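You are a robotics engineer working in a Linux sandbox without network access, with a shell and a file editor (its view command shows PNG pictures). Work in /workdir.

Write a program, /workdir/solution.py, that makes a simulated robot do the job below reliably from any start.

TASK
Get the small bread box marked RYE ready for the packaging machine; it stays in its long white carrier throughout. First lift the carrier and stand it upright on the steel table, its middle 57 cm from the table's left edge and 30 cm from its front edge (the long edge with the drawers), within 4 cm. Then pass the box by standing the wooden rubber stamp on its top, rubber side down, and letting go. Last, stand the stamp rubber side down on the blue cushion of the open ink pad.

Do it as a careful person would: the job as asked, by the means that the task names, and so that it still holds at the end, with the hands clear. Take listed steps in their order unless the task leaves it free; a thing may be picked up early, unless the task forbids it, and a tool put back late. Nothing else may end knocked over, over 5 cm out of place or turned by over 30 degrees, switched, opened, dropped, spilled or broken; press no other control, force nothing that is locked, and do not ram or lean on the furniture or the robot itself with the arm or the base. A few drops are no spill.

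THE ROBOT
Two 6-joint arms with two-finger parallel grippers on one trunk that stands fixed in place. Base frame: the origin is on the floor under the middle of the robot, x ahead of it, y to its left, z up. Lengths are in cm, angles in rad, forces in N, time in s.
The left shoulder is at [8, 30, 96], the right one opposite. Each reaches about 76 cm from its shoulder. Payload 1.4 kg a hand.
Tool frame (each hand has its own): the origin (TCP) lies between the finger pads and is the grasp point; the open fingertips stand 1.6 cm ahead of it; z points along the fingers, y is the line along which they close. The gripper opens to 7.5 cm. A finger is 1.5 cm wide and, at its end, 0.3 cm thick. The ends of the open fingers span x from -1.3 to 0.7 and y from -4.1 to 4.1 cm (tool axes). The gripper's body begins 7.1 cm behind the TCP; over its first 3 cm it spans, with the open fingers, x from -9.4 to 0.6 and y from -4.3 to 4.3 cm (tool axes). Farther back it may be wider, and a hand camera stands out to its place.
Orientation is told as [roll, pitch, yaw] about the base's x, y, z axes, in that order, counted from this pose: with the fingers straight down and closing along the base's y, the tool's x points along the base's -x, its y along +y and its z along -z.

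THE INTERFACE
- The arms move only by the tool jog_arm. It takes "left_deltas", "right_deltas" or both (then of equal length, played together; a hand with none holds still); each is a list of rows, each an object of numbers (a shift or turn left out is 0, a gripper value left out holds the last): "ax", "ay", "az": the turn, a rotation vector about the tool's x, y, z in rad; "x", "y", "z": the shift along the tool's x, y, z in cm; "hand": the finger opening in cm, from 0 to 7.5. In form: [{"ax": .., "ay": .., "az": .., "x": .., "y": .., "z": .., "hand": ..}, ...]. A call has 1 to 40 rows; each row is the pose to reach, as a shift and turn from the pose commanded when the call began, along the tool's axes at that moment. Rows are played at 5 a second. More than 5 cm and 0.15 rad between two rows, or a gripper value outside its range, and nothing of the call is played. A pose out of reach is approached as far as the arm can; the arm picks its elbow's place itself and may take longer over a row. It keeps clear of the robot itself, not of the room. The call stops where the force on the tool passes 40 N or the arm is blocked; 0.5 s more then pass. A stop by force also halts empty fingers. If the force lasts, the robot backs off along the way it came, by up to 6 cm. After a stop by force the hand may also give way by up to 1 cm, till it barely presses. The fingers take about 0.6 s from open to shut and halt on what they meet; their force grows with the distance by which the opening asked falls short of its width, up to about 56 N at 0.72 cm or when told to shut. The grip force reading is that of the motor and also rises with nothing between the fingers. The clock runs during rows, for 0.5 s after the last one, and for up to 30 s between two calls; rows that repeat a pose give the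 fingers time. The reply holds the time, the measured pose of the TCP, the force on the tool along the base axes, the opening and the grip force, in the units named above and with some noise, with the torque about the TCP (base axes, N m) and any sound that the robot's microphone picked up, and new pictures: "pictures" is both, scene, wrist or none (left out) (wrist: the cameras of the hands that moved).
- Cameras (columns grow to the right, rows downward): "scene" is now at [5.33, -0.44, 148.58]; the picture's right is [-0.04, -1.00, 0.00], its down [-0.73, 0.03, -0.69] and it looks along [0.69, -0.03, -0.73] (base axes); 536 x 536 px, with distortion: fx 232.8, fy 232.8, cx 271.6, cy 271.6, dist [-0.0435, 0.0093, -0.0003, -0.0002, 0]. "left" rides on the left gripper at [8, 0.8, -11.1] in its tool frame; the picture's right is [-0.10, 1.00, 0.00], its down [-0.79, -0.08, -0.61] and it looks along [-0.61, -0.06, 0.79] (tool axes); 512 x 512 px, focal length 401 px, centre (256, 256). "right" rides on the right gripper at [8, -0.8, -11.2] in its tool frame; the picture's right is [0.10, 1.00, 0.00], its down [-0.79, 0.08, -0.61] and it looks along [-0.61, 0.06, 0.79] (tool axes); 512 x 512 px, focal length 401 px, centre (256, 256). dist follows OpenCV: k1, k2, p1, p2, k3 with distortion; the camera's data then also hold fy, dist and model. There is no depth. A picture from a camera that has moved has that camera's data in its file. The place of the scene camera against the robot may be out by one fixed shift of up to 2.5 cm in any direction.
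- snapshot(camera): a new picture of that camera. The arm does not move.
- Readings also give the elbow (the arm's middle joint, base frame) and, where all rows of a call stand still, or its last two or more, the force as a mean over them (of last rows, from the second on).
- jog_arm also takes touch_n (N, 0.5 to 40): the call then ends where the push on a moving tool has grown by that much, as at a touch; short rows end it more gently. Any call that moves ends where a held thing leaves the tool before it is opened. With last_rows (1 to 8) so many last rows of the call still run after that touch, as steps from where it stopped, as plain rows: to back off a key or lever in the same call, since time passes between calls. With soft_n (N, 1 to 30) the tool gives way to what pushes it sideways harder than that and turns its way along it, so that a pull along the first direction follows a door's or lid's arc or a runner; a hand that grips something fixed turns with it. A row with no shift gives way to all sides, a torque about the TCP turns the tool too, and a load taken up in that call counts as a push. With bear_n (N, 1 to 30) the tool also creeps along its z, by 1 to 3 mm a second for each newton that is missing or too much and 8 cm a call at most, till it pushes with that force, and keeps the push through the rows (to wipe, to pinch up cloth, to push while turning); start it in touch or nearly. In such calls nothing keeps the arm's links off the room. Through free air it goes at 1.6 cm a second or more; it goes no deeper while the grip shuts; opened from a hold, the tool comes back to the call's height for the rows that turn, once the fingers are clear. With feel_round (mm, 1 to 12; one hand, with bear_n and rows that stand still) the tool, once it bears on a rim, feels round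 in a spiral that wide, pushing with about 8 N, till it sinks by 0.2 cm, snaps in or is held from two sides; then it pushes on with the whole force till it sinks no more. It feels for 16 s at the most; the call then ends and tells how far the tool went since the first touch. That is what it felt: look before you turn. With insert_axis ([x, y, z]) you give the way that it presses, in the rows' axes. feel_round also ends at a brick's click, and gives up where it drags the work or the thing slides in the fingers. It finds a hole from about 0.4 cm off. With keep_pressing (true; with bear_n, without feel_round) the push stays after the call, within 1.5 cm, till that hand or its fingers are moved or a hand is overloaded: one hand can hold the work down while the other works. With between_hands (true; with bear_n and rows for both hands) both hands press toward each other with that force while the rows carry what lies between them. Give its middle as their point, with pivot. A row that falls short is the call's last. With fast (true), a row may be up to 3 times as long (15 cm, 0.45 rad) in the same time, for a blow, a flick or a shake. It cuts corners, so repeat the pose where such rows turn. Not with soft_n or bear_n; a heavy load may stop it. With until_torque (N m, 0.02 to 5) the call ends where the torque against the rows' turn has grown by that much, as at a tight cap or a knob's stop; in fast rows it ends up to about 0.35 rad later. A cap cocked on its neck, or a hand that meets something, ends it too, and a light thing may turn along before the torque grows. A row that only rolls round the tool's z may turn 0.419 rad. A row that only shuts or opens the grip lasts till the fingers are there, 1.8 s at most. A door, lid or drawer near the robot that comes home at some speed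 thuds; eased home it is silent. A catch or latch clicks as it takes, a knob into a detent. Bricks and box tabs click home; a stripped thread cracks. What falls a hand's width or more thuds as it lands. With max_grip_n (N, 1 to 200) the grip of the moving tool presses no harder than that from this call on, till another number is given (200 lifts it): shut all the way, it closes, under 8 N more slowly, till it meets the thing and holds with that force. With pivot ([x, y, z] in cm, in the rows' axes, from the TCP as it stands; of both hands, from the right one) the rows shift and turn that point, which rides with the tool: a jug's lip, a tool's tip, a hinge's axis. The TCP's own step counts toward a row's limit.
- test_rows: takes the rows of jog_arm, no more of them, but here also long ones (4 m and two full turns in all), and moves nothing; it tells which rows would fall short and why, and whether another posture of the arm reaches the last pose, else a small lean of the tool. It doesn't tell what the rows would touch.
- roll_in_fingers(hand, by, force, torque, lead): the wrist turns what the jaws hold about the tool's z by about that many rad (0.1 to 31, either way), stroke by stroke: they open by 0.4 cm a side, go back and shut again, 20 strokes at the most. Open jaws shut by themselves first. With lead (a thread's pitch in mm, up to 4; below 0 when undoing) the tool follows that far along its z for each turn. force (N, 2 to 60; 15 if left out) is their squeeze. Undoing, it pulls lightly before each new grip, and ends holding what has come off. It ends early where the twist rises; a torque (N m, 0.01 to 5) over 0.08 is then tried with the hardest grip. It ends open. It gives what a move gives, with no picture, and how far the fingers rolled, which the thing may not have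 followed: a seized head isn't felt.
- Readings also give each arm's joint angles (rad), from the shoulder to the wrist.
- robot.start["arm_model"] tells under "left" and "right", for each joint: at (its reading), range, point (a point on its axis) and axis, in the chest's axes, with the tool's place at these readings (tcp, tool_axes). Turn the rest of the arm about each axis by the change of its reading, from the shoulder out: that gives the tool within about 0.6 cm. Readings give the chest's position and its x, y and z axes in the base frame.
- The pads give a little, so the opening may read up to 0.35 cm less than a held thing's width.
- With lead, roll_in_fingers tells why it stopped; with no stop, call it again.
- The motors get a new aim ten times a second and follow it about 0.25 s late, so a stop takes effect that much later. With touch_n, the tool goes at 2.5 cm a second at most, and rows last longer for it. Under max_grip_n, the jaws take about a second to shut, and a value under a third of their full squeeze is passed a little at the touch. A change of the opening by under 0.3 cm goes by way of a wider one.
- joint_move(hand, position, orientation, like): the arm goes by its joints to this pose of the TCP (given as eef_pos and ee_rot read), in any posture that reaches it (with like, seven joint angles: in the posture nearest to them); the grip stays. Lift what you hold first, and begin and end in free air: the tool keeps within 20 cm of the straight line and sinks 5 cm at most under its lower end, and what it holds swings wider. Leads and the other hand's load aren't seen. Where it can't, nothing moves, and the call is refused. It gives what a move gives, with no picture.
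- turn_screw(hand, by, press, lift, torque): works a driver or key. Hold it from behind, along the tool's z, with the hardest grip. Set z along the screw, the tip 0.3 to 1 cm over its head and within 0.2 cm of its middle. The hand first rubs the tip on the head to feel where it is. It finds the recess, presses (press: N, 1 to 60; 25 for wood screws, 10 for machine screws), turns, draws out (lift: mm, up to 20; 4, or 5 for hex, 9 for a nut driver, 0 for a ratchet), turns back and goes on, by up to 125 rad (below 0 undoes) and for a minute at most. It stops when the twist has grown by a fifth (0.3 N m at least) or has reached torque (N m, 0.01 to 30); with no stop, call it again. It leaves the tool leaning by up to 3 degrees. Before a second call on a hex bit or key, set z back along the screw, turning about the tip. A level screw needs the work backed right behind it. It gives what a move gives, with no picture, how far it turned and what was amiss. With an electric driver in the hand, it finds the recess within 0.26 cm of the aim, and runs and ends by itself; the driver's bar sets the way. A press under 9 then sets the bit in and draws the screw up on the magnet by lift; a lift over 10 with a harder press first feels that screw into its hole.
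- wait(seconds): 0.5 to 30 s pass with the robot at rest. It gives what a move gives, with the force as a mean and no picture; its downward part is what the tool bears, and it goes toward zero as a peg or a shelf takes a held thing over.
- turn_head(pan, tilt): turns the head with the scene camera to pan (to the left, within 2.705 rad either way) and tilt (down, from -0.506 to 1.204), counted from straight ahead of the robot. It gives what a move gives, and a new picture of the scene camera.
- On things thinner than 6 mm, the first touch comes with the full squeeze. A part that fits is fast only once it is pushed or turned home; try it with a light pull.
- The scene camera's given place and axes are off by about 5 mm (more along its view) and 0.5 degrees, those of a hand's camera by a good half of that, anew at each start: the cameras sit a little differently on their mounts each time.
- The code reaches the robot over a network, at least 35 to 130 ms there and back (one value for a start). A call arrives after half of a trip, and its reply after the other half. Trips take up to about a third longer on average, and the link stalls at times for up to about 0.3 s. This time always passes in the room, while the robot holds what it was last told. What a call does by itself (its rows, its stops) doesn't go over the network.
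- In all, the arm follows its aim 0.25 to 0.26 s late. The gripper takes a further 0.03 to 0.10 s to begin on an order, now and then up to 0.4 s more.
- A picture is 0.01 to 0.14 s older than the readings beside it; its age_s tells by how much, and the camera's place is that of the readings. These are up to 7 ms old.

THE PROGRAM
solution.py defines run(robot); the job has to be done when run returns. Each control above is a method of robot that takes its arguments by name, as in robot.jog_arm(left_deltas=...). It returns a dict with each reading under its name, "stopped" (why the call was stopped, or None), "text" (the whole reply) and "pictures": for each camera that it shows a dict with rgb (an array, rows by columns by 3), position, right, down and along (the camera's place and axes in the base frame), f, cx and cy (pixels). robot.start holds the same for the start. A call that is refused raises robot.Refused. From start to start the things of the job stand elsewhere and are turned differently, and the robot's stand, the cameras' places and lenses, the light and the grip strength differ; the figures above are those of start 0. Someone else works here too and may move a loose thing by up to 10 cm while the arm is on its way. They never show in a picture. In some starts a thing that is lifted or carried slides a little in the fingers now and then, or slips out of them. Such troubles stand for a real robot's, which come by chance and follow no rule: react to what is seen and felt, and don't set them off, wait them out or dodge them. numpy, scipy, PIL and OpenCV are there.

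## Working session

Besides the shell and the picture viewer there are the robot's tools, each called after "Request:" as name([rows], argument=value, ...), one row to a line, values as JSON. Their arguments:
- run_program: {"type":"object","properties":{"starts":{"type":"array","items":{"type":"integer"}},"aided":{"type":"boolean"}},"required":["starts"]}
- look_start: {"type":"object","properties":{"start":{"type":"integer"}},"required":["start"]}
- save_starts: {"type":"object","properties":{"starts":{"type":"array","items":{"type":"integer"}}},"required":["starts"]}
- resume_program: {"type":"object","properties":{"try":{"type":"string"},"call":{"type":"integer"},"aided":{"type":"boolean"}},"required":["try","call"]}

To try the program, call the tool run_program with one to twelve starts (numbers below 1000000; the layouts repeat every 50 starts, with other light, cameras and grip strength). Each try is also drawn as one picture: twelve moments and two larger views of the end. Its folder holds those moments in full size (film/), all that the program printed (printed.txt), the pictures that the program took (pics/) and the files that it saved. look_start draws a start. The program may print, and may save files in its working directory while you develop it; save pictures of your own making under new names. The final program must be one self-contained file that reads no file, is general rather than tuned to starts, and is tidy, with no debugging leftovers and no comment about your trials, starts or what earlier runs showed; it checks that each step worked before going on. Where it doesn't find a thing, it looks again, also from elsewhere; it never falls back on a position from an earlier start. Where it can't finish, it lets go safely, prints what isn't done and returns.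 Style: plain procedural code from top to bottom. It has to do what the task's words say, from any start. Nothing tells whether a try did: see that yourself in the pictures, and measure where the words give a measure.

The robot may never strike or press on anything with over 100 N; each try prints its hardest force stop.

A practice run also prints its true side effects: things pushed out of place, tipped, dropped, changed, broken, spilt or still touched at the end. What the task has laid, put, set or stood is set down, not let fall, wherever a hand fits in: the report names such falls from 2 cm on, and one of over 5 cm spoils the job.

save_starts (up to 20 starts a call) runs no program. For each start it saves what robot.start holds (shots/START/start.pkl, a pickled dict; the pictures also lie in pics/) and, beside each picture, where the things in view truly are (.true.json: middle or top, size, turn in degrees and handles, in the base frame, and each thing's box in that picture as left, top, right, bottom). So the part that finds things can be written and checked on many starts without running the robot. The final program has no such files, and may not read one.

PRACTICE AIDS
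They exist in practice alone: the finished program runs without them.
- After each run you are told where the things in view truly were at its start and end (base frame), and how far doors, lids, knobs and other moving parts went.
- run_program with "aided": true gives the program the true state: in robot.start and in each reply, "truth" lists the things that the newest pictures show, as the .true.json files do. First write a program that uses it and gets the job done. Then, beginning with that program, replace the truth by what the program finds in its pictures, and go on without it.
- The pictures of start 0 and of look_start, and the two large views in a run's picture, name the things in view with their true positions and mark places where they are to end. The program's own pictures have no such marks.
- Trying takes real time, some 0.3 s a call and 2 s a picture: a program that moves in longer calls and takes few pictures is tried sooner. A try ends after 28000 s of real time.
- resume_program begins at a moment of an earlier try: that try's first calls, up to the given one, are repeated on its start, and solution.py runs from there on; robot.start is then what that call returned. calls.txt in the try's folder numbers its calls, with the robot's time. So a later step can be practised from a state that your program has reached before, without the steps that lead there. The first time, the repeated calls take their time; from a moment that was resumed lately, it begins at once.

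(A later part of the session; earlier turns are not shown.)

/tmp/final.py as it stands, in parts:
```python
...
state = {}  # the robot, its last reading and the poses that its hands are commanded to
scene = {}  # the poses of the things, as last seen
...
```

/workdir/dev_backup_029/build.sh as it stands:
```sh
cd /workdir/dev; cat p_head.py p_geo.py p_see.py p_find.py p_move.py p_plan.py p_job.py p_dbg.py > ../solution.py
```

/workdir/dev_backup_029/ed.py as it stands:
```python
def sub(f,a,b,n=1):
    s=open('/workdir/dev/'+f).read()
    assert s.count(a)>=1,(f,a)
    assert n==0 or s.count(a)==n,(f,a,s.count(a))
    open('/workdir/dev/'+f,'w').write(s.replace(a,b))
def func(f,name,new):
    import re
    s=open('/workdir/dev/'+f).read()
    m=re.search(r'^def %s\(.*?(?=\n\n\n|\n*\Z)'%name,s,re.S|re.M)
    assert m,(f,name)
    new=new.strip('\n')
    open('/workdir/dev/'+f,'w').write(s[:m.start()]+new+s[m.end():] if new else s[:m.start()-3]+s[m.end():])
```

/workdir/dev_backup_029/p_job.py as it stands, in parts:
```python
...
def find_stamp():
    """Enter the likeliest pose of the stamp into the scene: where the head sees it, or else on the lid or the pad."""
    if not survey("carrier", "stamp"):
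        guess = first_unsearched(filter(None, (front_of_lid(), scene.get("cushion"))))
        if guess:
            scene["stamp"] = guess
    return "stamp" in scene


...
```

Request:
run_program(starts=[201,219,253,256,260,263,266,270,272,275,277,279], aided=true)

```text
start 201: the program ran to its end; ended at 416 s after 125 calls; force stops 0; side effects: stamp tipped; stamp was dropped, not set down; rubber stamp was let fall 6 cm into its place; picture: runs/030_start201/film.png
truly, at the start (base frame, cm): walled loaf carrier middle [58.2, -15.1, 92.9], turned 0.0 degrees; buffer table top [90.0, -29.0, 86.0], turned -90.0 degrees; rubber stamp middle [55.0, 20.2, 89.9], turned -166.0 degrees; small rye bread box middle [58.7, -15.0, 92.0], turned -90.0 degrees; ink pad top [72.4, 24.5, 87.4], turned 176.0 degrees; ink pad middle [72.2, 20.9, 86.8], turned 176.0 degrees; tool drawer middle [67.5, 6.0, 74.3], slid to 0.0 (shut 0.0, open 36.0)
truly, at the end (base frame, cm): walled loaf carrier middle [78.5, -14.3, 92.9], turned 8.0 degrees; buffer table top [90.0, -29.0, 86.0], turned -90.0 degrees; rubber stamp middle [68.1, 6.7, 88.2], turned -18.0 degrees; small rye bread box middle [78.9, -14.0, 92.0], turned -82.0 degrees; ink pad top [72.4, 24.5, 87.4], turned 176.0 degrees
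truly, parts that move: tool drawer slides from 0 (shut) to 360 (open) mm: 0 at the start, 0 to 0 on the way, 0 at the end; supply drawer slides from 0 (shut) to 360 (open) mm: 0 at the start, 0 to 0 on the way, 0 at the end; feed pusher slides from 0 (shut) to 1280 (open) mm: 0 at the start, 0 to 0 on the way, 0 at the end
Not done: passing the box; standing the stamp on the ink pad

start 219: the program ran to its end; ended at 320 s after 179 calls; force stops 0; side effects: none; picture: runs/030_start219/film.png
truly, at the start (base frame, cm): walled loaf carrier middle [51.9, -20.1, 92.9], turned 0.0 degrees; buffer table top [85.0, -34.0, 86.0], turned -90.0 degrees; rubber stamp middle [50.4, 15.5, 89.9], turned -56.0 degrees; small rye bread box middle [52.4, -20.0, 92.0], turned -90.0 degrees; ink pad top [59.8, 11.0, 87.4], turned -90.0 degrees; ink pad middle [63.4, 11.0, 86.8], turned -90.0 degrees; tool drawer middle [62.5, 1.0, 74.3], slid to 0.0 (shut 0.0, open 36.0); small white bread box middle [79.4, 21.0, 91.5], turned -92.0 degrees
truly, at the end (base frame, cm): walled loaf carrier middle [74.5, -17.9, 92.9], turned 5.0 degrees; buffer table top [85.0, -34.0, 86.0], turned -90.0 degrees; rubber stamp middle [59.1, 10.6, 91.3], turned -90.0 degrees; small rye bread box middle [75.0, -17.7, 92.0], turned -85.0 degrees; ink pad top [59.8, 11.0, 87.4], turned -90.0 degrees
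truly, parts that move: tool drawer slides from 0 (shut) to 360 (open) mm: 0 at the start, 0 to 0 on the way, 0 at the end; supply drawer slides from 0 (shut) to 360 (open) mm: 0 at the start, 0 to 0 on the way, 0 at the end; feed pusher slides from 0 (shut) to 1280 (open) mm: 0 at the start, 0 to 0 on the way, 0 at the end
Done.

start 253: the program ran to its end; ended at 283 s after 156 calls; force stops 0; side effects: none; picture: runs/030_start253/film.png
truly, at the start (base frame, cm): walled loaf carrier middle [44.6, -10.1, 92.9], turned 0.0 degrees; buffer table top [75.0, -24.0, 86.0], turned -90.0 degrees; rubber stamp middle [40.4, 27.9, 89.9], turned 102.0 degrees; small rye bread box middle [45.1, -10.0, 92.0], turned -90.0 degrees; ink pad top [60.2, 29.2, 87.4], turned 96.0 degrees; supply drawer middle [52.5, -59.0, 74.3], slid to 0.0 (shut 0.0, open 36.0); ink pad middle [56.6, 28.8, 86.8], turned 96.0 degrees; tool drawer middle [52.5, 11.0, 74.3], slid to 0.0 (shut 0.0, open 36.0); bread block middle [75.0, -45.0, 91.9]; small white bread box middle [72.1, 31.0, 91.5], turned -92.0 degrees; writing pad middle [75.0, -65.0, 86.4], turned -94.0 degrees
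truly, at the end (base frame, cm): walled loaf carrier middle [66.2, -9.7, 92.9], turned 0.0 degrees; buffer table top [75.0, -24.0, 86.0], turned -90.0 degrees; rubber stamp middle [59.8, 29.0, 91.3], turned 97.0 degrees; small rye bread box middle [66.7, -9.5, 92.0], turned -90.0 degrees; ink pad top [60.2, 29.2, 87.4], turned 96.0 degrees; ink pad middle [56.6, 28.8, 86.8], turned 96.0 degrees; supply drawer middle [52.5, -59.0, 74.3], slid to 0.0 (shut 0.0, open 36.0)
truly, parts that move: supply drawer slides from 0 (shut) to 360 (open) mm: 0 at the start, 0 to 0 on the way, 0 at the end; tool drawer slides from 0 (shut) to 360 (open) mm: 0 at the start, 0 to 0 on the way, 0 at the end; feed pusher slides from 0 (shut) to 1280 (open) mm: 0 at the start, 0 to 0 on the way, 0 at the end
Done.

start 256: the program ran to its end; ended at 202 s after 114 calls; force stops 0; side effects: none; picture: runs/030_start256/film.png
truly, at the start (base frame, cm): walled loaf carrier middle [49.5, 1.3, 92.9], turned 0.0 degrees; buffer table top [75.0, -19.0, 86.0], turned -90.0 degrees; rubber stamp middle [40.4, 36.4, 89.9], turned 103.0 degrees; small rye bread box middle [50.0, 1.4, 92.0], turned -90.0 degrees; ink pad middle [58.9, 38.7, 86.8], turned 91.0 degrees; tool drawer middle [52.5, 16.0, 74.3], slid to 0.0 (shut 0.0, open 36.0); small white bread box middle [77.0, 42.4, 91.5], turned -92.0 degrees; supply drawer middle [52.5, -54.0, 74.3], slid to 0.0 (shut 0.0, open 36.0); bread block middle [75.0, -40.0, 91.9]
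truly, at the end (base frame, cm): walled loaf carrier middle [65.7, -4.7, 92.9], turned 0.0 degrees; buffer table top [75.0, -19.0, 86.0], turned -90.0 degrees; rubber stamp middle [62.1, 38.8, 91.3], turned 90.0 degrees; small rye bread box middle [66.2, -4.5, 92.0], turned -90.0 degrees; ink pad top [62.5, 38.7, 87.4], turned 91.0 degrees; ink pad middle [58.9, 38.7, 86.8], turned 91.0 degrees; supply drawer middle [52.5, -54.0, 74.3], slid to 0.0 (shut 0.0, open 36.0)
truly, parts that move: tool drawer slides from 0 (shut) to 360 (open) mm: 0 at the start, 0 to 0 on the way, 0 at the end; supply drawer slides from 0 (shut) to 360 (open) mm: 0 at the start, 0 to 0 on the way, 0 at the end; feed pusher slides from 0 (shut) to 1280 (open) mm: 0 at the start, 0 to 0 on the way, 0 at the end
Done.

start 260: the program ran to its end; ended at 203 s after 115 calls; force stops 0; side effects: none; picture: runs/030_start260/film.png
truly, at the start (base frame, cm): walled loaf carrier middle [49.5, 1.1, 92.9], turned 0.0 degrees; buffer table top [75.0, -24.0, 86.0], turned -90.0 degrees; rubber stamp middle [40.5, 29.9, 89.9], turned -14.0 degrees; small rye bread box middle [50.0, 1.2, 92.0], turned -90.0 degrees; ink pad top [62.7, 20.3, 87.4], turned -84.0 degrees; ink pad middle [66.3, 20.7, 86.8], turned -84.0 degrees; tool drawer middle [52.5, 11.0, 74.3], slid to 0.0 (shut 0.0, open 36.0); supply drawer middle [52.5, -59.0, 74.3], slid to 0.0 (shut 0.0, open 36.0); bread block middle [75.0, -45.0, 91.9]; small white bread box middle [77.0, 42.2, 91.5], turned -92.0 degrees
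truly, at the end (base frame, cm): walled loaf carrier middle [65.7, -10.4, 92.9], turned -2.0 degrees; buffer table top [75.0, -24.0, 86.0], turned -90.0 degrees; rubber stamp middle [62.0, 20.8, 91.3], turned -83.0 degrees; small rye bread box middle [66.2, -10.3, 92.0], turned -92.0 degrees; ink pad top [62.7, 20.3, 87.4], turned -84.0 degrees; supply drawer middle [52.5, -59.0, 74.3], slid to 0.0 (shut 0.0, open 36.0)
truly, parts that move: tool drawer slides from 0 (shut) to 360 (open) mm: 0 at the start, 0 to 0 on the way, 0 at the end; supply drawer slides from 0 (shut) to 360 (open) mm: 0 at the start, 0 to 0 on the way, 0 at the end; feed pusher slides from 0 (shut) to 1280 (open) mm: 0 at the start, 0 to 0 on the way, 0 at the end
Done.

start 263: the program ran to its end; ended at 173 s after 93 calls; force stops 0; side effects: none; picture: runs/030_start263/film.png
truly, at the start (base frame, cm): walled loaf carrier middle [50.4, -25.1, 92.9], turned 0.0 degrees; buffer table top [80.0, -39.0, 86.0], turned -90.0 degrees; rubber stamp middle [46.0, 11.9, 89.9], turned -31.0 degrees; small rye bread box middle [50.9, -25.0, 92.0], turned -90.0 degrees; ink pad top [64.1, 6.8, 87.4], turned 16.0 degrees; ink pad middle [63.1, 10.3, 86.8], turned 16.0 degrees; tool drawer middle [57.5, -4.0, 74.3], slid to 0.0 (shut 0.0, open 36.0); small white bread box middle [77.9, 16.0, 91.5], turned -92.0 degrees
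truly, at the end (base frame, cm): walled loaf carrier middle [70.4, -24.2, 92.9], turned 0.0 degrees; buffer table top [80.0, -39.0, 86.0], turned -90.0 degrees; rubber stamp middle [63.5, 6.1, 91.3], turned 14.0 degrees; small rye bread box middle [70.8, -24.1, 92.0], turned -90.0 degrees; ink pad top [64.1, 6.8, 87.4], turned 16.0 degrees
truly, parts that move: tool drawer slides from 0 (shut) to 360 (open) mm: 0 at the start, 0 to 0 on the way, 0 at the end; supply drawer slides from 0 (shut) to 360 (open) mm: 0 at the start, 0 to 0 on the way, 0 at the end; feed pusher slides from 0 (shut) to 1280 (open) mm: 0 at the start, 0 to 0 on the way, 0 at the end
Done.

start 266: the program ran to its end; ended at 164 s after 97 calls; force stops 0; side effects: none; picture: runs/030_start266/film.png
truly, at the start (base frame, cm): walled loaf carrier middle [46.9, -15.1, 92.9], turned 0.0 degrees; buffer table top [80.0, -29.0, 86.0], turned -90.0 degrees; rubber stamp middle [43.8, 12.6, 89.9], turned 86.0 degrees; small rye bread box middle [47.4, -15.0, 92.0], turned -90.0 degrees; ink pad top [54.8, 16.0, 87.4], turned -90.0 degrees; ink pad middle [58.4, 16.0, 86.8], turned -90.0 degrees; tool drawer middle [57.5, 6.0, 74.3], slid to 0.0 (shut 0.0, open 36.0); small white bread box middle [74.4, 26.0, 91.5], turned -92.0 degrees
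truly, at the end (base frame, cm): walled loaf carrier middle [70.9, -14.6, 92.9], turned 0.0 degrees; buffer table top [80.0, -29.0, 86.0], turned -90.0 degrees; rubber stamp middle [53.9, 15.0, 91.3], turned 87.0 degrees; small rye bread box middle [71.4, -14.4, 92.0], turned -90.0 degrees; ink pad top [54.8, 16.0, 87.4], turned -90.0 degrees
truly, parts that move: tool drawer slides from 0 (shut) to 360 (open) mm: 0 at the start, 0 to 0 on the way, 0 at the end; supply drawer slides from 0 (shut) to 360 (open) mm: 0 at the start, 0 to 0 on the way, 0 at the end; feed pusher slides from 0 (shut) to 1280 (open) mm: 0 at the start, 0 to 0 on the way, 0 at the end
Done.

start 270: the program ran to its end; ended at 235 s after 139 calls; force stops 0; side effects: none; picture: runs/030_start270/film.png
truly, at the start (base frame, cm): walled loaf carrier middle [49.5, -0.8, 92.9], turned 0.0 degrees; buffer table top [75.0, -19.0, 86.0], turned -90.0 degrees; rubber stamp middle [45.6, 28.6, 89.9], turned 54.0 degrees; small rye bread box middle [50.0, -0.7, 92.0], turned -90.0 degrees; ink pad middle [57.7, 38.9, 86.8], turned 23.0 degrees; tool drawer middle [52.5, 16.0, 74.3], slid to 0.0 (shut 0.0, open 36.0); supply drawer middle [52.5, -54.0, 74.3], slid to 0.0 (shut 0.0, open 36.0); bread block middle [75.0, -40.0, 91.9]; small white bread box middle [77.0, 40.3, 91.5], turned -92.0 degrees
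truly, at the end (base frame, cm): walled loaf carrier middle [65.8, -5.4, 92.9], turned 0.0 degrees; buffer table top [75.0, -19.0, 86.0], turned -90.0 degrees; rubber stamp middle [57.6, 35.8, 91.3], turned 19.0 degrees; small rye bread box middle [66.3, -5.3, 92.0], turned -91.0 degrees; ink pad top [59.1, 35.6, 87.4], turned 23.0 degrees; ink pad middle [57.7, 38.9, 86.8], turned 23.0 degrees; supply drawer middle [52.5, -54.0, 74.3], slid to 0.0 (shut 0.0, open 36.0)
truly, parts that move: tool drawer slides from 0 (shut) to 360 (open) mm: 0 at the start, 0 to 0 on the way, 0 at the end; supply drawer slides from 0 (shut) to 360 (open) mm: 0 at the start, 0 to 0 on the way, 0 at the end; feed pusher slides from 0 (shut) to 1280 (open) mm: 0 at the start, 0 to 0 on the way, 0 at the end
Done.

start 272: the program ran to its end; ended at 190 s after 112 calls; force stops 0; side effects: none; picture: runs/030_start272/film.png
truly, at the start (base frame, cm): walled loaf carrier middle [44.5, -2.7, 92.9], turned 0.0 degrees; buffer table top [70.0, -24.0, 86.0], turned -90.0 degrees; rubber stamp middle [35.9, 21.9, 89.9], turned 161.0 degrees; small rye bread box middle [45.0, -2.6, 92.0], turned -90.0 degrees; ink pad top [59.4, 22.3, 87.4], turned -165.0 degrees; ink pad middle [60.3, 18.8, 86.8], turned -165.0 degrees; tool drawer middle [47.5, 11.0, 74.3], slid to 0.0 (shut 0.0, open 36.0); supply drawer middle [47.5, -59.0, 74.3], slid to 0.0 (shut 0.0, open 36.0); small white bread box middle [72.0, 38.4, 91.5], turned -92.0 degrees; bread block middle [70.0, -45.0, 91.9]
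truly, at the end (base frame, cm): walled loaf carrier middle [61.0, -10.3, 92.9], turned -3.0 degrees; buffer table top [70.0, -24.0, 86.0], turned -90.0 degrees; rubber stamp middle [57.7, 22.6, 91.3], turned -167.0 degrees; small rye bread box middle [61.5, -10.2, 92.0], turned -93.0 degrees; ink pad top [59.4, 22.3, 87.4], turned -165.0 degrees; supply drawer middle [47.5, -59.0, 74.3], slid to 0.0 (shut 0.0, open 36.0)
truly, parts that move: tool drawer slides from 0 (shut) to 360 (open) mm: 0 at the start, 0 to 0 on the way, 0 at the end; supply drawer slides from 0 (shut) to 360 (open) mm: 0 at the start, 0 to 0 on the way, 0 at the end; feed pusher slides from 0 (shut) to 1280 (open) mm: 0 at the start, 0 to 0 on the way, 0 at the end
Done.

start 275: the program ran to its end; ended at 166 s after 99 calls; force stops 0; side effects: none; picture: runs/030_start275/film.png
truly, at the start (base frame, cm): walled loaf carrier middle [43.7, -10.1, 92.9], turned 0.0 degrees; buffer table top [75.0, -24.0, 86.0], turned -90.0 degrees; rubber stamp middle [39.2, 14.2, 89.9], turned -129.0 degrees; small rye bread box middle [44.2, -10.0, 92.0], turned -90.0 degrees; ink pad top [51.6, 21.0, 87.4], turned -90.0 degrees; ink pad middle [55.2, 21.0, 86.8], turned -90.0 degrees; tool drawer middle [52.5, 11.0, 74.3], slid to 0.0 (shut 0.0, open 36.0); supply drawer middle [52.5, -59.0, 74.3], slid to 0.0 (shut 0.0, open 36.0); small white bread box middle [71.2, 31.0, 91.5], turned -92.0 degrees; bread block middle [75.0, -45.0, 91.9]; writing pad middle [75.0, -65.0, 86.4], turned -94.0 degrees
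truly, at the end (base frame, cm): walled loaf carrier middle [65.9, -11.3, 92.9], turned 0.0 degrees; buffer table top [75.0, -24.0, 86.0], turned -90.0 degrees; rubber stamp middle [50.6, 19.9, 91.3], turned -94.0 degrees; small rye bread box middle [66.4, -11.1, 92.0], turned -90.0 degrees; ink pad top [51.6, 21.0, 87.4], turned -90.0 degrees; ink pad middle [55.2, 21.0, 86.8], turned -90.0 degrees; supply drawer middle [52.5, -59.0, 74.3], slid to 0.0 (shut 0.0, open 36.0)
truly, parts that move: tool drawer slides from 0 (shut) to 360 (open) mm: 0 at the start, 0 to 0 on the way, 0 at the end; supply drawer slides from 0 (shut) to 360 (open) mm: 0 at the start, 0 to 0 on the way, 0 at the end; feed pusher slides from 0 (shut) to 1280 (open) mm: 0 at the start, 0 to 0 on the way, 0 at the end
Done.

start 277: the program ran to its end; ended at 247 s after 135 calls; force stops 0; side effects: none; picture: runs/030_start277/film.png
truly, at the start (base frame, cm): walled loaf carrier middle [54.5, -1.2, 92.9], turned 0.0 degrees; buffer table top [80.0, -19.0, 86.0], turned -90.0 degrees; rubber stamp middle [48.8, 27.9, 89.9], turned -128.0 degrees; small rye bread box middle [55.0, -1.1, 92.0], turned -90.0 degrees; ink pad middle [62.4, 38.9, 86.8], turned 90.0 degrees; tool drawer middle [57.5, 16.0, 74.3], slid to 0.0 (shut 0.0, open 36.0); supply drawer middle [57.5, -54.0, 74.3], slid to 0.0 (shut 0.0, open 36.0); bread block middle [80.0, -40.0, 91.9]; small white bread box middle [82.0, 39.9, 91.5], turned -92.0 degrees
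truly, at the end (base frame, cm): walled loaf carrier middle [70.8, -4.9, 92.9], turned 0.0 degrees; buffer table top [80.0, -19.0, 86.0], turned -90.0 degrees; rubber stamp middle [65.8, 38.8, 91.3], turned -90.0 degrees; small rye bread box middle [71.3, -4.7, 92.0], turned -90.0 degrees; ink pad top [66.0, 38.9, 87.4], turned 90.0 degrees; ink pad middle [62.4, 38.9, 86.8], turned 90.0 degrees
truly, parts that move: tool drawer slides from 0 (shut) to 360 (open) mm: 0 at the start, 0 to 0 on the way, 0 at the end; supply drawer slides from 0 (shut) to 360 (open) mm: 0 at the start, 0 to 0 on the way, 0 at the end; feed pusher slides from 0 (shut) to 1280 (open) mm: 0 at the start, 0 to 0 on the way, 0 at the end
Done.

start 279: the program ran to its end; ended at 222 s after 117 calls; force stops 0; side effects: none; picture: runs/030_start279/film.png
truly, at the start (base frame, cm): walled loaf carrier middle [48.5, -5.1, 92.9], turned 0.0 degrees; buffer table top [80.0, -19.0, 86.0], turned -90.0 degrees; rubber stamp middle [45.6, 23.0, 89.9], turned 17.0 degrees; small rye bread box middle [49.0, -5.0, 92.0], turned -90.0 degrees; ink pad top [64.3, 32.9, 87.4], turned 96.0 degrees; ink pad middle [60.7, 32.5, 86.8], turned 96.0 degrees; tool drawer middle [57.5, 16.0, 74.3], slid to 0.0 (shut 0.0, open 36.0); supply drawer middle [57.5, -54.0, 74.3], slid to 0.0 (shut 0.0, open 36.0)
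truly, at the end (base frame, cm): walled loaf carrier middle [70.3, -5.5, 92.9], turned 1.0 degrees; buffer table top [80.0, -19.0, 86.0], turned -90.0 degrees; rubber stamp middle [64.1, 32.5, 91.3], turned 95.0 degrees; small rye bread box middle [70.8, -5.4, 92.0], turned -89.0 degrees; ink pad top [64.3, 32.9, 87.4], turned 96.0 degrees
truly, parts that move: tool drawer slides from 0 (shut) to 360 (open) mm: 0 at the start, 0 to 0 on the way, 0 at the end; supply drawer slides from 0 (shut) to 360 (open) mm: 0 at the start, 0 to 0 on the way, 0 at the end; feed pusher slides from 0 (shut) to 1280 (open) mm: 0 at the start, 0 to 0 on the way, 0 at the end
Done.
```

```bash
cd /workdir/runs/030_start201; grep -n "stamp plan" log.txt | head; awk '/stamp plan/{f=1} f' log.txt | cut -c1-170 | head -150
```

```text
87:>> stamp plan (right, lid, [76.62, -14.27, 97.5], 4, 30, 20, 35.84)
116:>> stamp plan (left, table, [56.88, -4.85, 86.0], 30, -40, -20, 41.53)
131:>> stamp plan (right, lid, [76.6, -14.31, 97.5], 4, 10, 10, 37.54)
147:>> stamp plan (right, lid, [76.61, -14.28, 97.5], 4, 10, 10, 37.59)
163:>> stamp plan (right, lid, [76.57, -14.33, 97.5], 4, 10, 10, 37.27)
179:>> stamp plan (right, lid, [76.56, -14.33, 97.5], 4, 10, 10, 37.22)
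195:>> stamp plan (right, lid, [76.57, -14.31, 97.5], 4, 10, 10, 37.33)
211:>> stamp plan (right, lid, [76.6, -14.31, 97.5], 4, 10, 10, 37.47)
>> stamp plan (right, lid, [76.62, -14.27, 97.5], 4, 30, 20, 35.84)
#43 r [62.5, -19.6, 101.3] dip 42 hd 19 q 1.03 Fz -3 w 7.47 t 85
#44 snapshot ['right']
>> lid close <79.3 -14.1 86.4 y11 t4>
#45 r [45.9, 15.5, 98.6] dip 40 hd 30 q 0.92 Fz -4 w 7.47 t 89
#46 snapshot ['right']
>> stamp first (<56.0 21.0 86.8 y18 t3>, 0.83)
#47 r [52.8, 19.8, 94.4] dip 3 hd 30 q 1.36 Fz 2 w 7.47 t 94
#48 snapshot ['right']
>> stamp near (<56.0 20.4 87.4 y13 t3>, 0.82)
#49 r [56.1, 20.7, 93.4] dip 3 hd 30 q 1.15 Fz 1 w 7.47 t 97
#50 snapshot ['right']
>> stamp near (<55.8 20.6 87.5 y14 t4>, 0.64)
#51 r [56.2, 20.8, 93.6] dip 3 hd 30 q 1.14 Fz 1 w 2.80 t 100
      = rubber stamp [55.2, 19.9, 89.9] y-167.0 t2
#52 r [56.2, 20.7, 93.7] dip 5 hd 30 q 1.12 Fz -3 w 2.80 t 101
      = rubber stamp [55.0, 19.7, 90.0] y-167.0 t2
#53 snapshot ['right']
>> stamp held (<55.5 19.9 87.6 y11 t1>, 0.70)
#54 r [60.5, 3.0, 101.5] dip 5 hd 25 q 1.60 Fz 0 w 0.00 t 104
   TEXT stopped in row 11 (right hand): the held thing left the tool; the commanded pose is now the measured one
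      = rubber stamp [68.1, 6.7, 88.2] y-18.0 t108
#55 r [60.5, 3.0, 101.5] dip 5 hd 25 q 1.60 Fz -2 w 0.00 t 105
#56 r [60.5, 3.1, 101.6] dip 5 hd 25 q 1.60 Fz -0 w 7.50 t 107
#57 r [58.0, 2.0, 107.4] dip 6 hd 25 q 1.60 Fz -2 w 7.50 t 109
#58 r [28.3, -47.8, 109.8] dip 35 hd -25 q 2.00 Fz -6 w 7.50 t 113
#59 joint_move ['right', [28.0, -48.0, 110.0], [-2.7755575615628914e-17, -0.9599310885968811, -0.43633231299858233], [-0.82, -0.545, 0.0, 2.004, 0.757, 1.257, -0.223]]
#60 turn_head [0.08, 0.87]
>> survey {carrier: <78.6 -14.1 86.0 y8 t0>, lid: <79.2 -13.7 97.5 y7 t0>, cushion: <72.5 24.9 87.4 y-1 t0>, boxes: (<86.4 26.6 86.0 y-2 t0>, <90.6 -50.4 86.0 y32 t0>), s
>> stamp plan (left, table, [56.88, -4.85, 86.0], 30, -40, -20, 41.53)
#61 l [58.8, 14.8, 98.6] dip 40 hd -39 q 1.33 Fz -4 w 7.47 t 124
#62 snapshot ['left']
>> stamp first (<65.2 6.8 89.2 y164 t107>, 0.90)
#63 l [27.8, 47.8, 109.9] dip 34 hd 25 q 2.01 Fz -1 w 7.47 t 136
#64 turn_head [0.08, 0.87]
>> survey {carrier: <78.6 -14.1 86.0 y8 t0>, lid: <79.3 -13.7 97.5 y7 t0>, cushion: <72.5 24.9 87.4 y-2 t0>, boxes: (<86.4 26.6 86.0 y-2 t0>, <90.2 -50.2 86.0 y33 t0>)}
>> righting plan None
#65 turn_head [0.08, 0.87]
>> survey {carrier: <78.6 -14.1 86.0 y8 t0>, lid: <79.2 -13.7 97.5 y7 t0>, cushion: <72.5 24.9 87.4 y-2 t0>, boxes: (<86.4 26.6 86.0 y-2 t0>, <90.6 -50.4 86.0 y28 t0>), s
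#66 turn_head [0.08, 0.87]
#67 turn_head [0.3, 0.95]
#68 turn_head [-0.15, 0.8]
#69 turn_head [0.1, 1.1]
>> survey {carrier: <78.6 -14.1 86.0 y8 t0>, lid: <79.2 -13.7 97.5 y7 t0>, cushion: <72.5 24.9 87.4 y-1 t0>, boxes: (<86.4 26.6 86.0 y-2 t0>, <90.5 -50.4 86.0 y31 t0>)}
>> stamp plan (right, lid, [76.6, -14.31, 97.5], 4, 10, 10, 37.54)
#70 r [61.9, -17.2, 101.5] dip 42 hd 10 q 1.04 Fz -4 w 7.50 t 173
#71 snapshot ['right']
>> lid close <79.2 -14.3 86.5 y11 t4>
#72 r [60.6, -17.5, 109.9] dip 40 hd 10 q 0.68 Fz -5 w 7.50 t 175
#73 snapshot ['right']
>> stamp first (<68.9 -17.6 102.2 y119 t106>, 0.68)
#74 r [28.2, -48.2, 110.2] dip 35 hd -25 q 1.98 Fz 1 w 7.50 t 188
#75 turn_head [0.08, 0.87]
>> survey {carrier: <78.6 -14.1 86.0 y8 t0>, lid: <79.3 -13.7 97.5 y7 t0>, cushion: <72.5 24.9 87.4 y-2 t0>, boxes: (<86.4 26.6 86.0 y-2 t0>, <90.6 -50.4 86.0 y32 t0>)}
>> righting plan None
#76 turn_head [0.08, 0.87]
#77 turn_head [0.3, 0.95]
#78 turn_head [-0.15, 0.8]
#79 turn_head [0.1, 1.1]
>> survey {carrier: <78.6 -14.1 86.0 y8 t0>, lid: <79.2 -13.7 97.5 y7 t0>, cushion: <72.5 24.9 87.4 y-2 t0>, boxes: (<86.4 26.6 86.0 y-2 t0>, <90.8 -50.5 86.0 y24 t0>)}
>> stamp plan (right, lid, [76.61, -14.28, 97.5], 4, 10, 10, 37.59)
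#80 r [61.9, -17.1, 101.4] dip 42 hd 9 q 1.03 Fz -3 w 7.50 t 218
#81 snapshot ['right']
>> lid close <79.2 -14.2 86.6 y11 t4>
#82 r [60.6, -17.5, 110.0] dip 40 hd 10 q 0.68 Fz -2 w 7.50 t 221
#83 snapshot ['right']
>> stamp first (<68.5 -15.5 102.0 y97 t102>, 0.65)
#84 r [28.3, -48.0, 110.2] dip 35 hd -25 q 1.98 Fz 1 w 7.50 t 234
#85 turn_head [0.08, 0.87]
>> survey {carrier: <78.6 -14.1 86.0 y8 t0>, lid: <79.2 -13.7 97.5 y8 t0>, cushion: <72.5 24.8 87.4 y-2 t0>, boxes: (<86.4 26.6 86.0 y-1 t0>)}
>> righting plan None
#86 turn_head [0.08, 0.87]
#87 turn_head [0.3, 0.95]
#88 turn_head [-0.15, 0.8]
#89 turn_head [0.1, 1.1]
>> survey {carrier: <78.6 -14.1 86.0 y8 t0>, lid: <79.2 -13.7 97.5 y8 t0>, cushion: <72.5 24.9 87.4 y-3 t0>, boxes: (<86.3 26.6 86.0 y-1 t0>, <90.2 -50.1 86.0 y32 t0>)}
>> stamp plan (right, lid, [76.57, -14.33, 97.5], 4, 10, 10, 37.27)
#90 r [61.8, -17.2, 101.5] dip 43 hd 9 q 1.03 Fz -4 w 7.50 t 264
#91 snapshot ['right']
>> lid close <79.3 -14.2 86.5 y11 t4>
#92 r [60.6, -17.5, 110.1] dip 40 hd 10 q 0.68 Fz -5 w 7.50 t 266
#93 snapshot ['right']
>> stamp first (<68.6 -17.3 102.2 y109 t103>, 0.66)
#94 r [28.2, -48.1, 110.2] dip 35 hd -25 q 1.98 Fz 2 w 7.50 t 279
#95 turn_head [0.08, 0.87]
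>> survey {carrier: <78.6 -14.1 86.0 y8 t0>, lid: <79.2 -13.7 97.5 y8 t0>, cushion: <72.5 24.9 87.4 y-2 t0>, boxes: (<86.4 26.6 86.0 y-2 t0>, <91.2 -50.4 86.0 y6 t0>)}
>> righting plan None
#96 turn_head [0.08, 0.87]
#97 turn_head [0.3, 0.95]
#98 turn_head [-0.15, 0.8]
#99 turn_head [0.1, 1.1]
>> survey {carrier: <78.6 -14.1 86.0 y8 t0>, lid: <79.2 -13.7 97.5 y8 t0>, cushion: <72.5 24.9 87.4 y-2 t0>, boxes: (<86.3 26.6 86.0 y-2 t0>, <91.1 -50.4 86.0 y6 t0>)}
>> stamp plan (right, lid, [76.56, -14.33, 97.5], 4, 10, 10, 37.22)
#100 r [61.8, -17.2, 101.4] dip 43 hd 9 q 1.03 Fz -5 w 7.50 t 310
#101 snapshot ['right']
>> lid close <79.3 -14.2 86.6 y11 t4>
#102 r [60.7, -17.5, 110.1] dip 39 hd 10 q 0.68 Fz -6 w 7.50 t 312
#103 snapshot ['right']
>> stamp first (<68.8 -17.4 102.2 y114 t103>, 0.66)
#104 r [28.1, -48.0, 110.4] dip 35 hd -25 q 1.98 Fz 1 w 7.50 t 325
#105 turn_head [0.08, 0.87]
>> survey {carrier: <78.6 -14.1 86.0 y8 t0>, lid: <79.2 -13.7 97.5 y8 t0>, cushion: <72.5 24.9 87.4 y-2 t0>, boxes: (<86.3 26.5 86.0 y-2 t0>, <91.0 -50.4 86.0 y7 t0>)}
>> righting plan None
#106 turn_head [0.08, 0.87]
#107 turn_head [0.3, 0.95]
#108 turn_head [-0.15, 0.8]
#109 turn_head [0.1, 1.1]
>> survey {carrier: <78.6 -14.1 86.0 y8 t0>, lid: <79.2 -13.7 97.5 y8 t0>, cushion: <72.5 24.9 87.4 y-2 t0>, boxes: (<86.3 26.5 86.0 y-2 t0>, <90.6 -50.2 86.0 y23 t0>)}
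>> stamp plan (right, lid, [76.57, -14.31, 97.5], 4, 10, 10, 37.33)
#110 r [61.8, -17.2, 101.4] dip 42 hd 9 q 1.04 Fz -4 w 7.50 t 355
#111 snapshot ['right']
>> lid close <79.2 -14.2 86.6 y11 t4>
#112 r [60.6, -17.5, 109.9] dip 40 hd 10 q 0.69 Fz -6 w 7.50 t 358
#113 snapshot ['right']
>> stamp first (<68.6 -15.3 101.9 y96 t102>, 0.65)
#114 r [28.2, -48.1, 110.0] dip 35 hd -25 q 1.99 Fz -0 w 7.50 t 370
#115 turn_head [0.08, 0.87]
>> survey {carrier: <78.7 -14.1 86.0 y8 t0>, lid: <79.3 -13.8 97.5 y7 t0>, cushion: <72.6 24.9 87.4 y-2 t0>, boxes: (<86.6 26.6 86.0 y-2 t0>, <90.6 -50.3 86.0 y30 t0>)}
>> righting plan None
#116 turn_head [0.08, 0.87]
#117 turn_head [0.3, 0.95]
#118 turn_head [-0.15, 0.8]
#119 turn_head [0.1, 1.1]
>> survey {carrier: <78.6 -14.1 86.0 y8 t0>, lid: <79.2 -13.7 97.5 y7 t0>, cushion: <72.6 24.9 87.4 y-3 t0>, boxes: (<86.4 26.6 86.0 y-2 t0>, <90.6 -50.4 86.0 y32 t0>)}
>> stamp plan (right, lid, [76.6, -14.31, 97.5], 4, 10, 10, 37.47)
#120 r [61.9, -17.2, 101.4] dip 42 hd 9 q 1.03 Fz -4 w 7.50 t 400
#121 snapshot ['right']
>> lid close <79.2 -14.2 86.6 y11 t4>
#122 r [60.6, -17.5, 110.0] dip 40 hd 10 q 0.68 Fz -4 w 7.50 t 402
#123 snapshot ['right']
>> stamp first (<68.9 -17.2 101.9 y108 t95>, 0.65)
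#124 r [28.1, -48.1, 110.1] dip 35 hd -25 q 1.98 Fz -0 w 7.50 t 415
#125 turn_head [0.08, 0.87]
>> survey {carrier: <78.6 -14.1 86.0 y8 t0>, lid: <79.2 -13.7 97.5 y8 t0>, cushion: <72.5 24.9 87.4 y-2 t0>, boxes: (<86.4 26.6 86.0 y-2 t0>, <90.9 -50.3 86.0 y15 t0>)}
```

View /workdir/runs/030_start201/film.png

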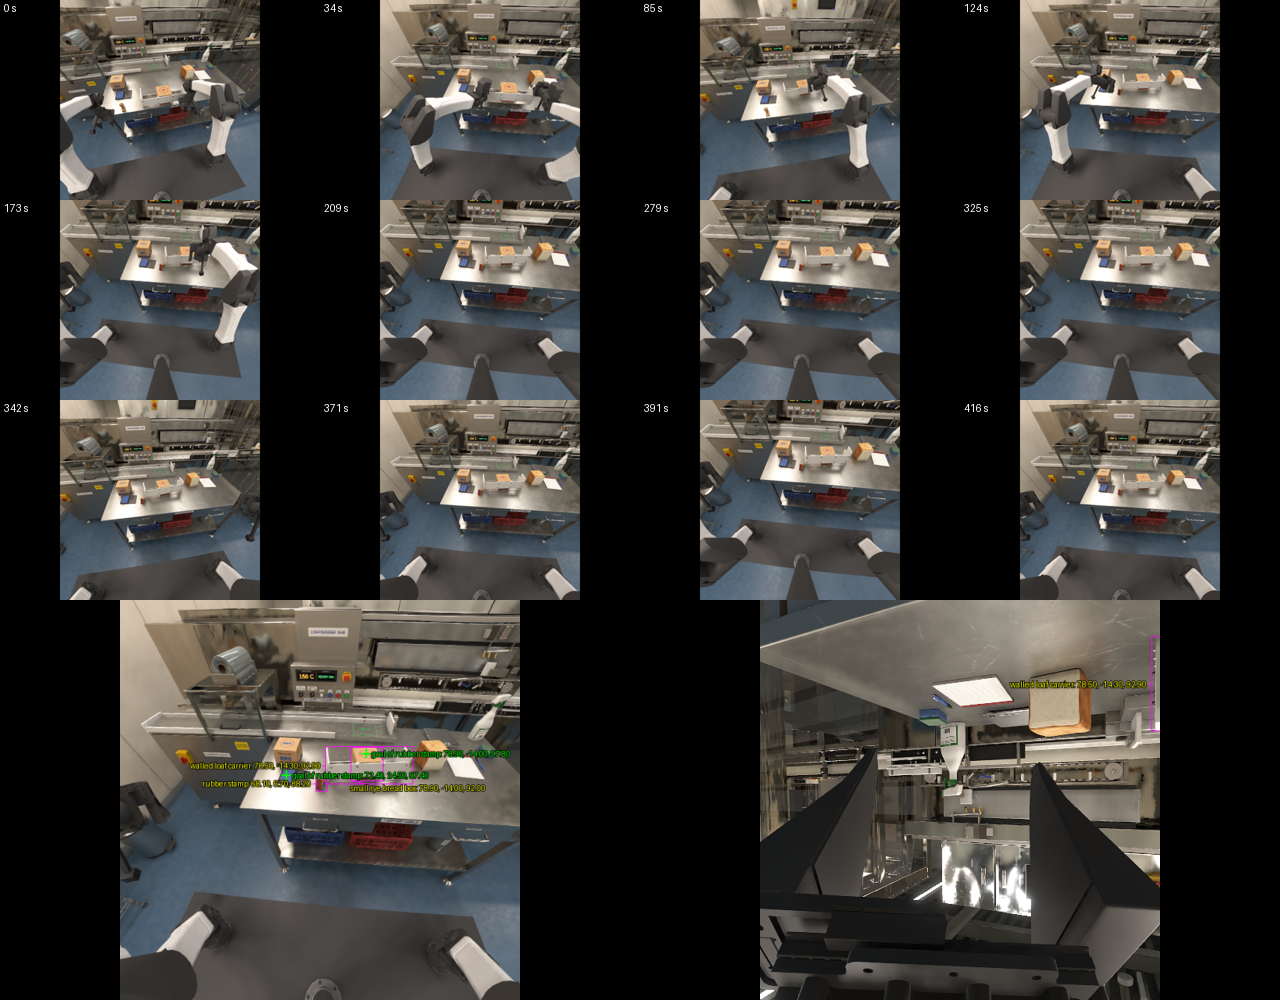

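```bash
cd /workdir/dev; python3 - <<'E'
from ed import *
sub('p_job.py','''        if guess:
            scene["stamp"] = guess
''','''        if guess:
            scene["stamp"] = guess
            state["searched"].append(guess)
''')
E
python3 final.py; cd ..; python3 -m py_compile solution.py && echo ok; grep -n -i "debug\|trace\|truth\|pickle\|open(" solution.py; grep -n "#" solution.py | grep -v "# ------"
```

```text
1488 lines
ok
17:# The workplace
22:PAD_HALF = np.array([5.5, 10.8])  # with the open lid, on whichever side it lies
24:# The carrier in its own frame: origin on the table under its middle, x to its back, y to its left
32:LIFT_HEIGHT, CARRY_HEIGHT = 6.0, 3.6  # at the outset, and where the arms are stretched
34:# The stamp in its own frame: origin in the middle of the rubber, x along the block
43:# The arms
47:STIFFNESS = (1000.0, 8000.0, 8000.0)  # wrist, elbow, shoulder in N cm per rad
51:    (0.7, 4.1, 1.6), (-1.3, 4.1, 1.6), (0.7, 5.2, -3.0), (0.7, 6.3, -6.0),  # fingers
52:    (0.7, 6.3, -9.5), (0.7, 2.0, -7.5), (-9.4, 4.3, -7.1), (-9.4, 4.3, -11.0), (-1.0, 3.5, -17.0),  # body
53:    (4.5, 1.5, -12.0), (9.3, 2.3, -10.0), (9.0, 2.3, -13.0))])  # camera
56:# The cameras
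58:EDGE_GLARE = 0.4  # by how much the bright table seems to overlap the dark floor
61:state = {}  # the robot, its last reading and the poses that its hands are commanded to
62:scene = {}  # the poses of the things, as last seen
1055:            elif level is not None and levels[hand] is not None:  # either bolt of the pair may have been seen
1185:    # moves[hand, from, to, dip, heading at the pick, heading at the place]
1213:        first[:, kinds == "cushion"] = np.inf  # the stamp hides a part of it, so it can't be measured
```

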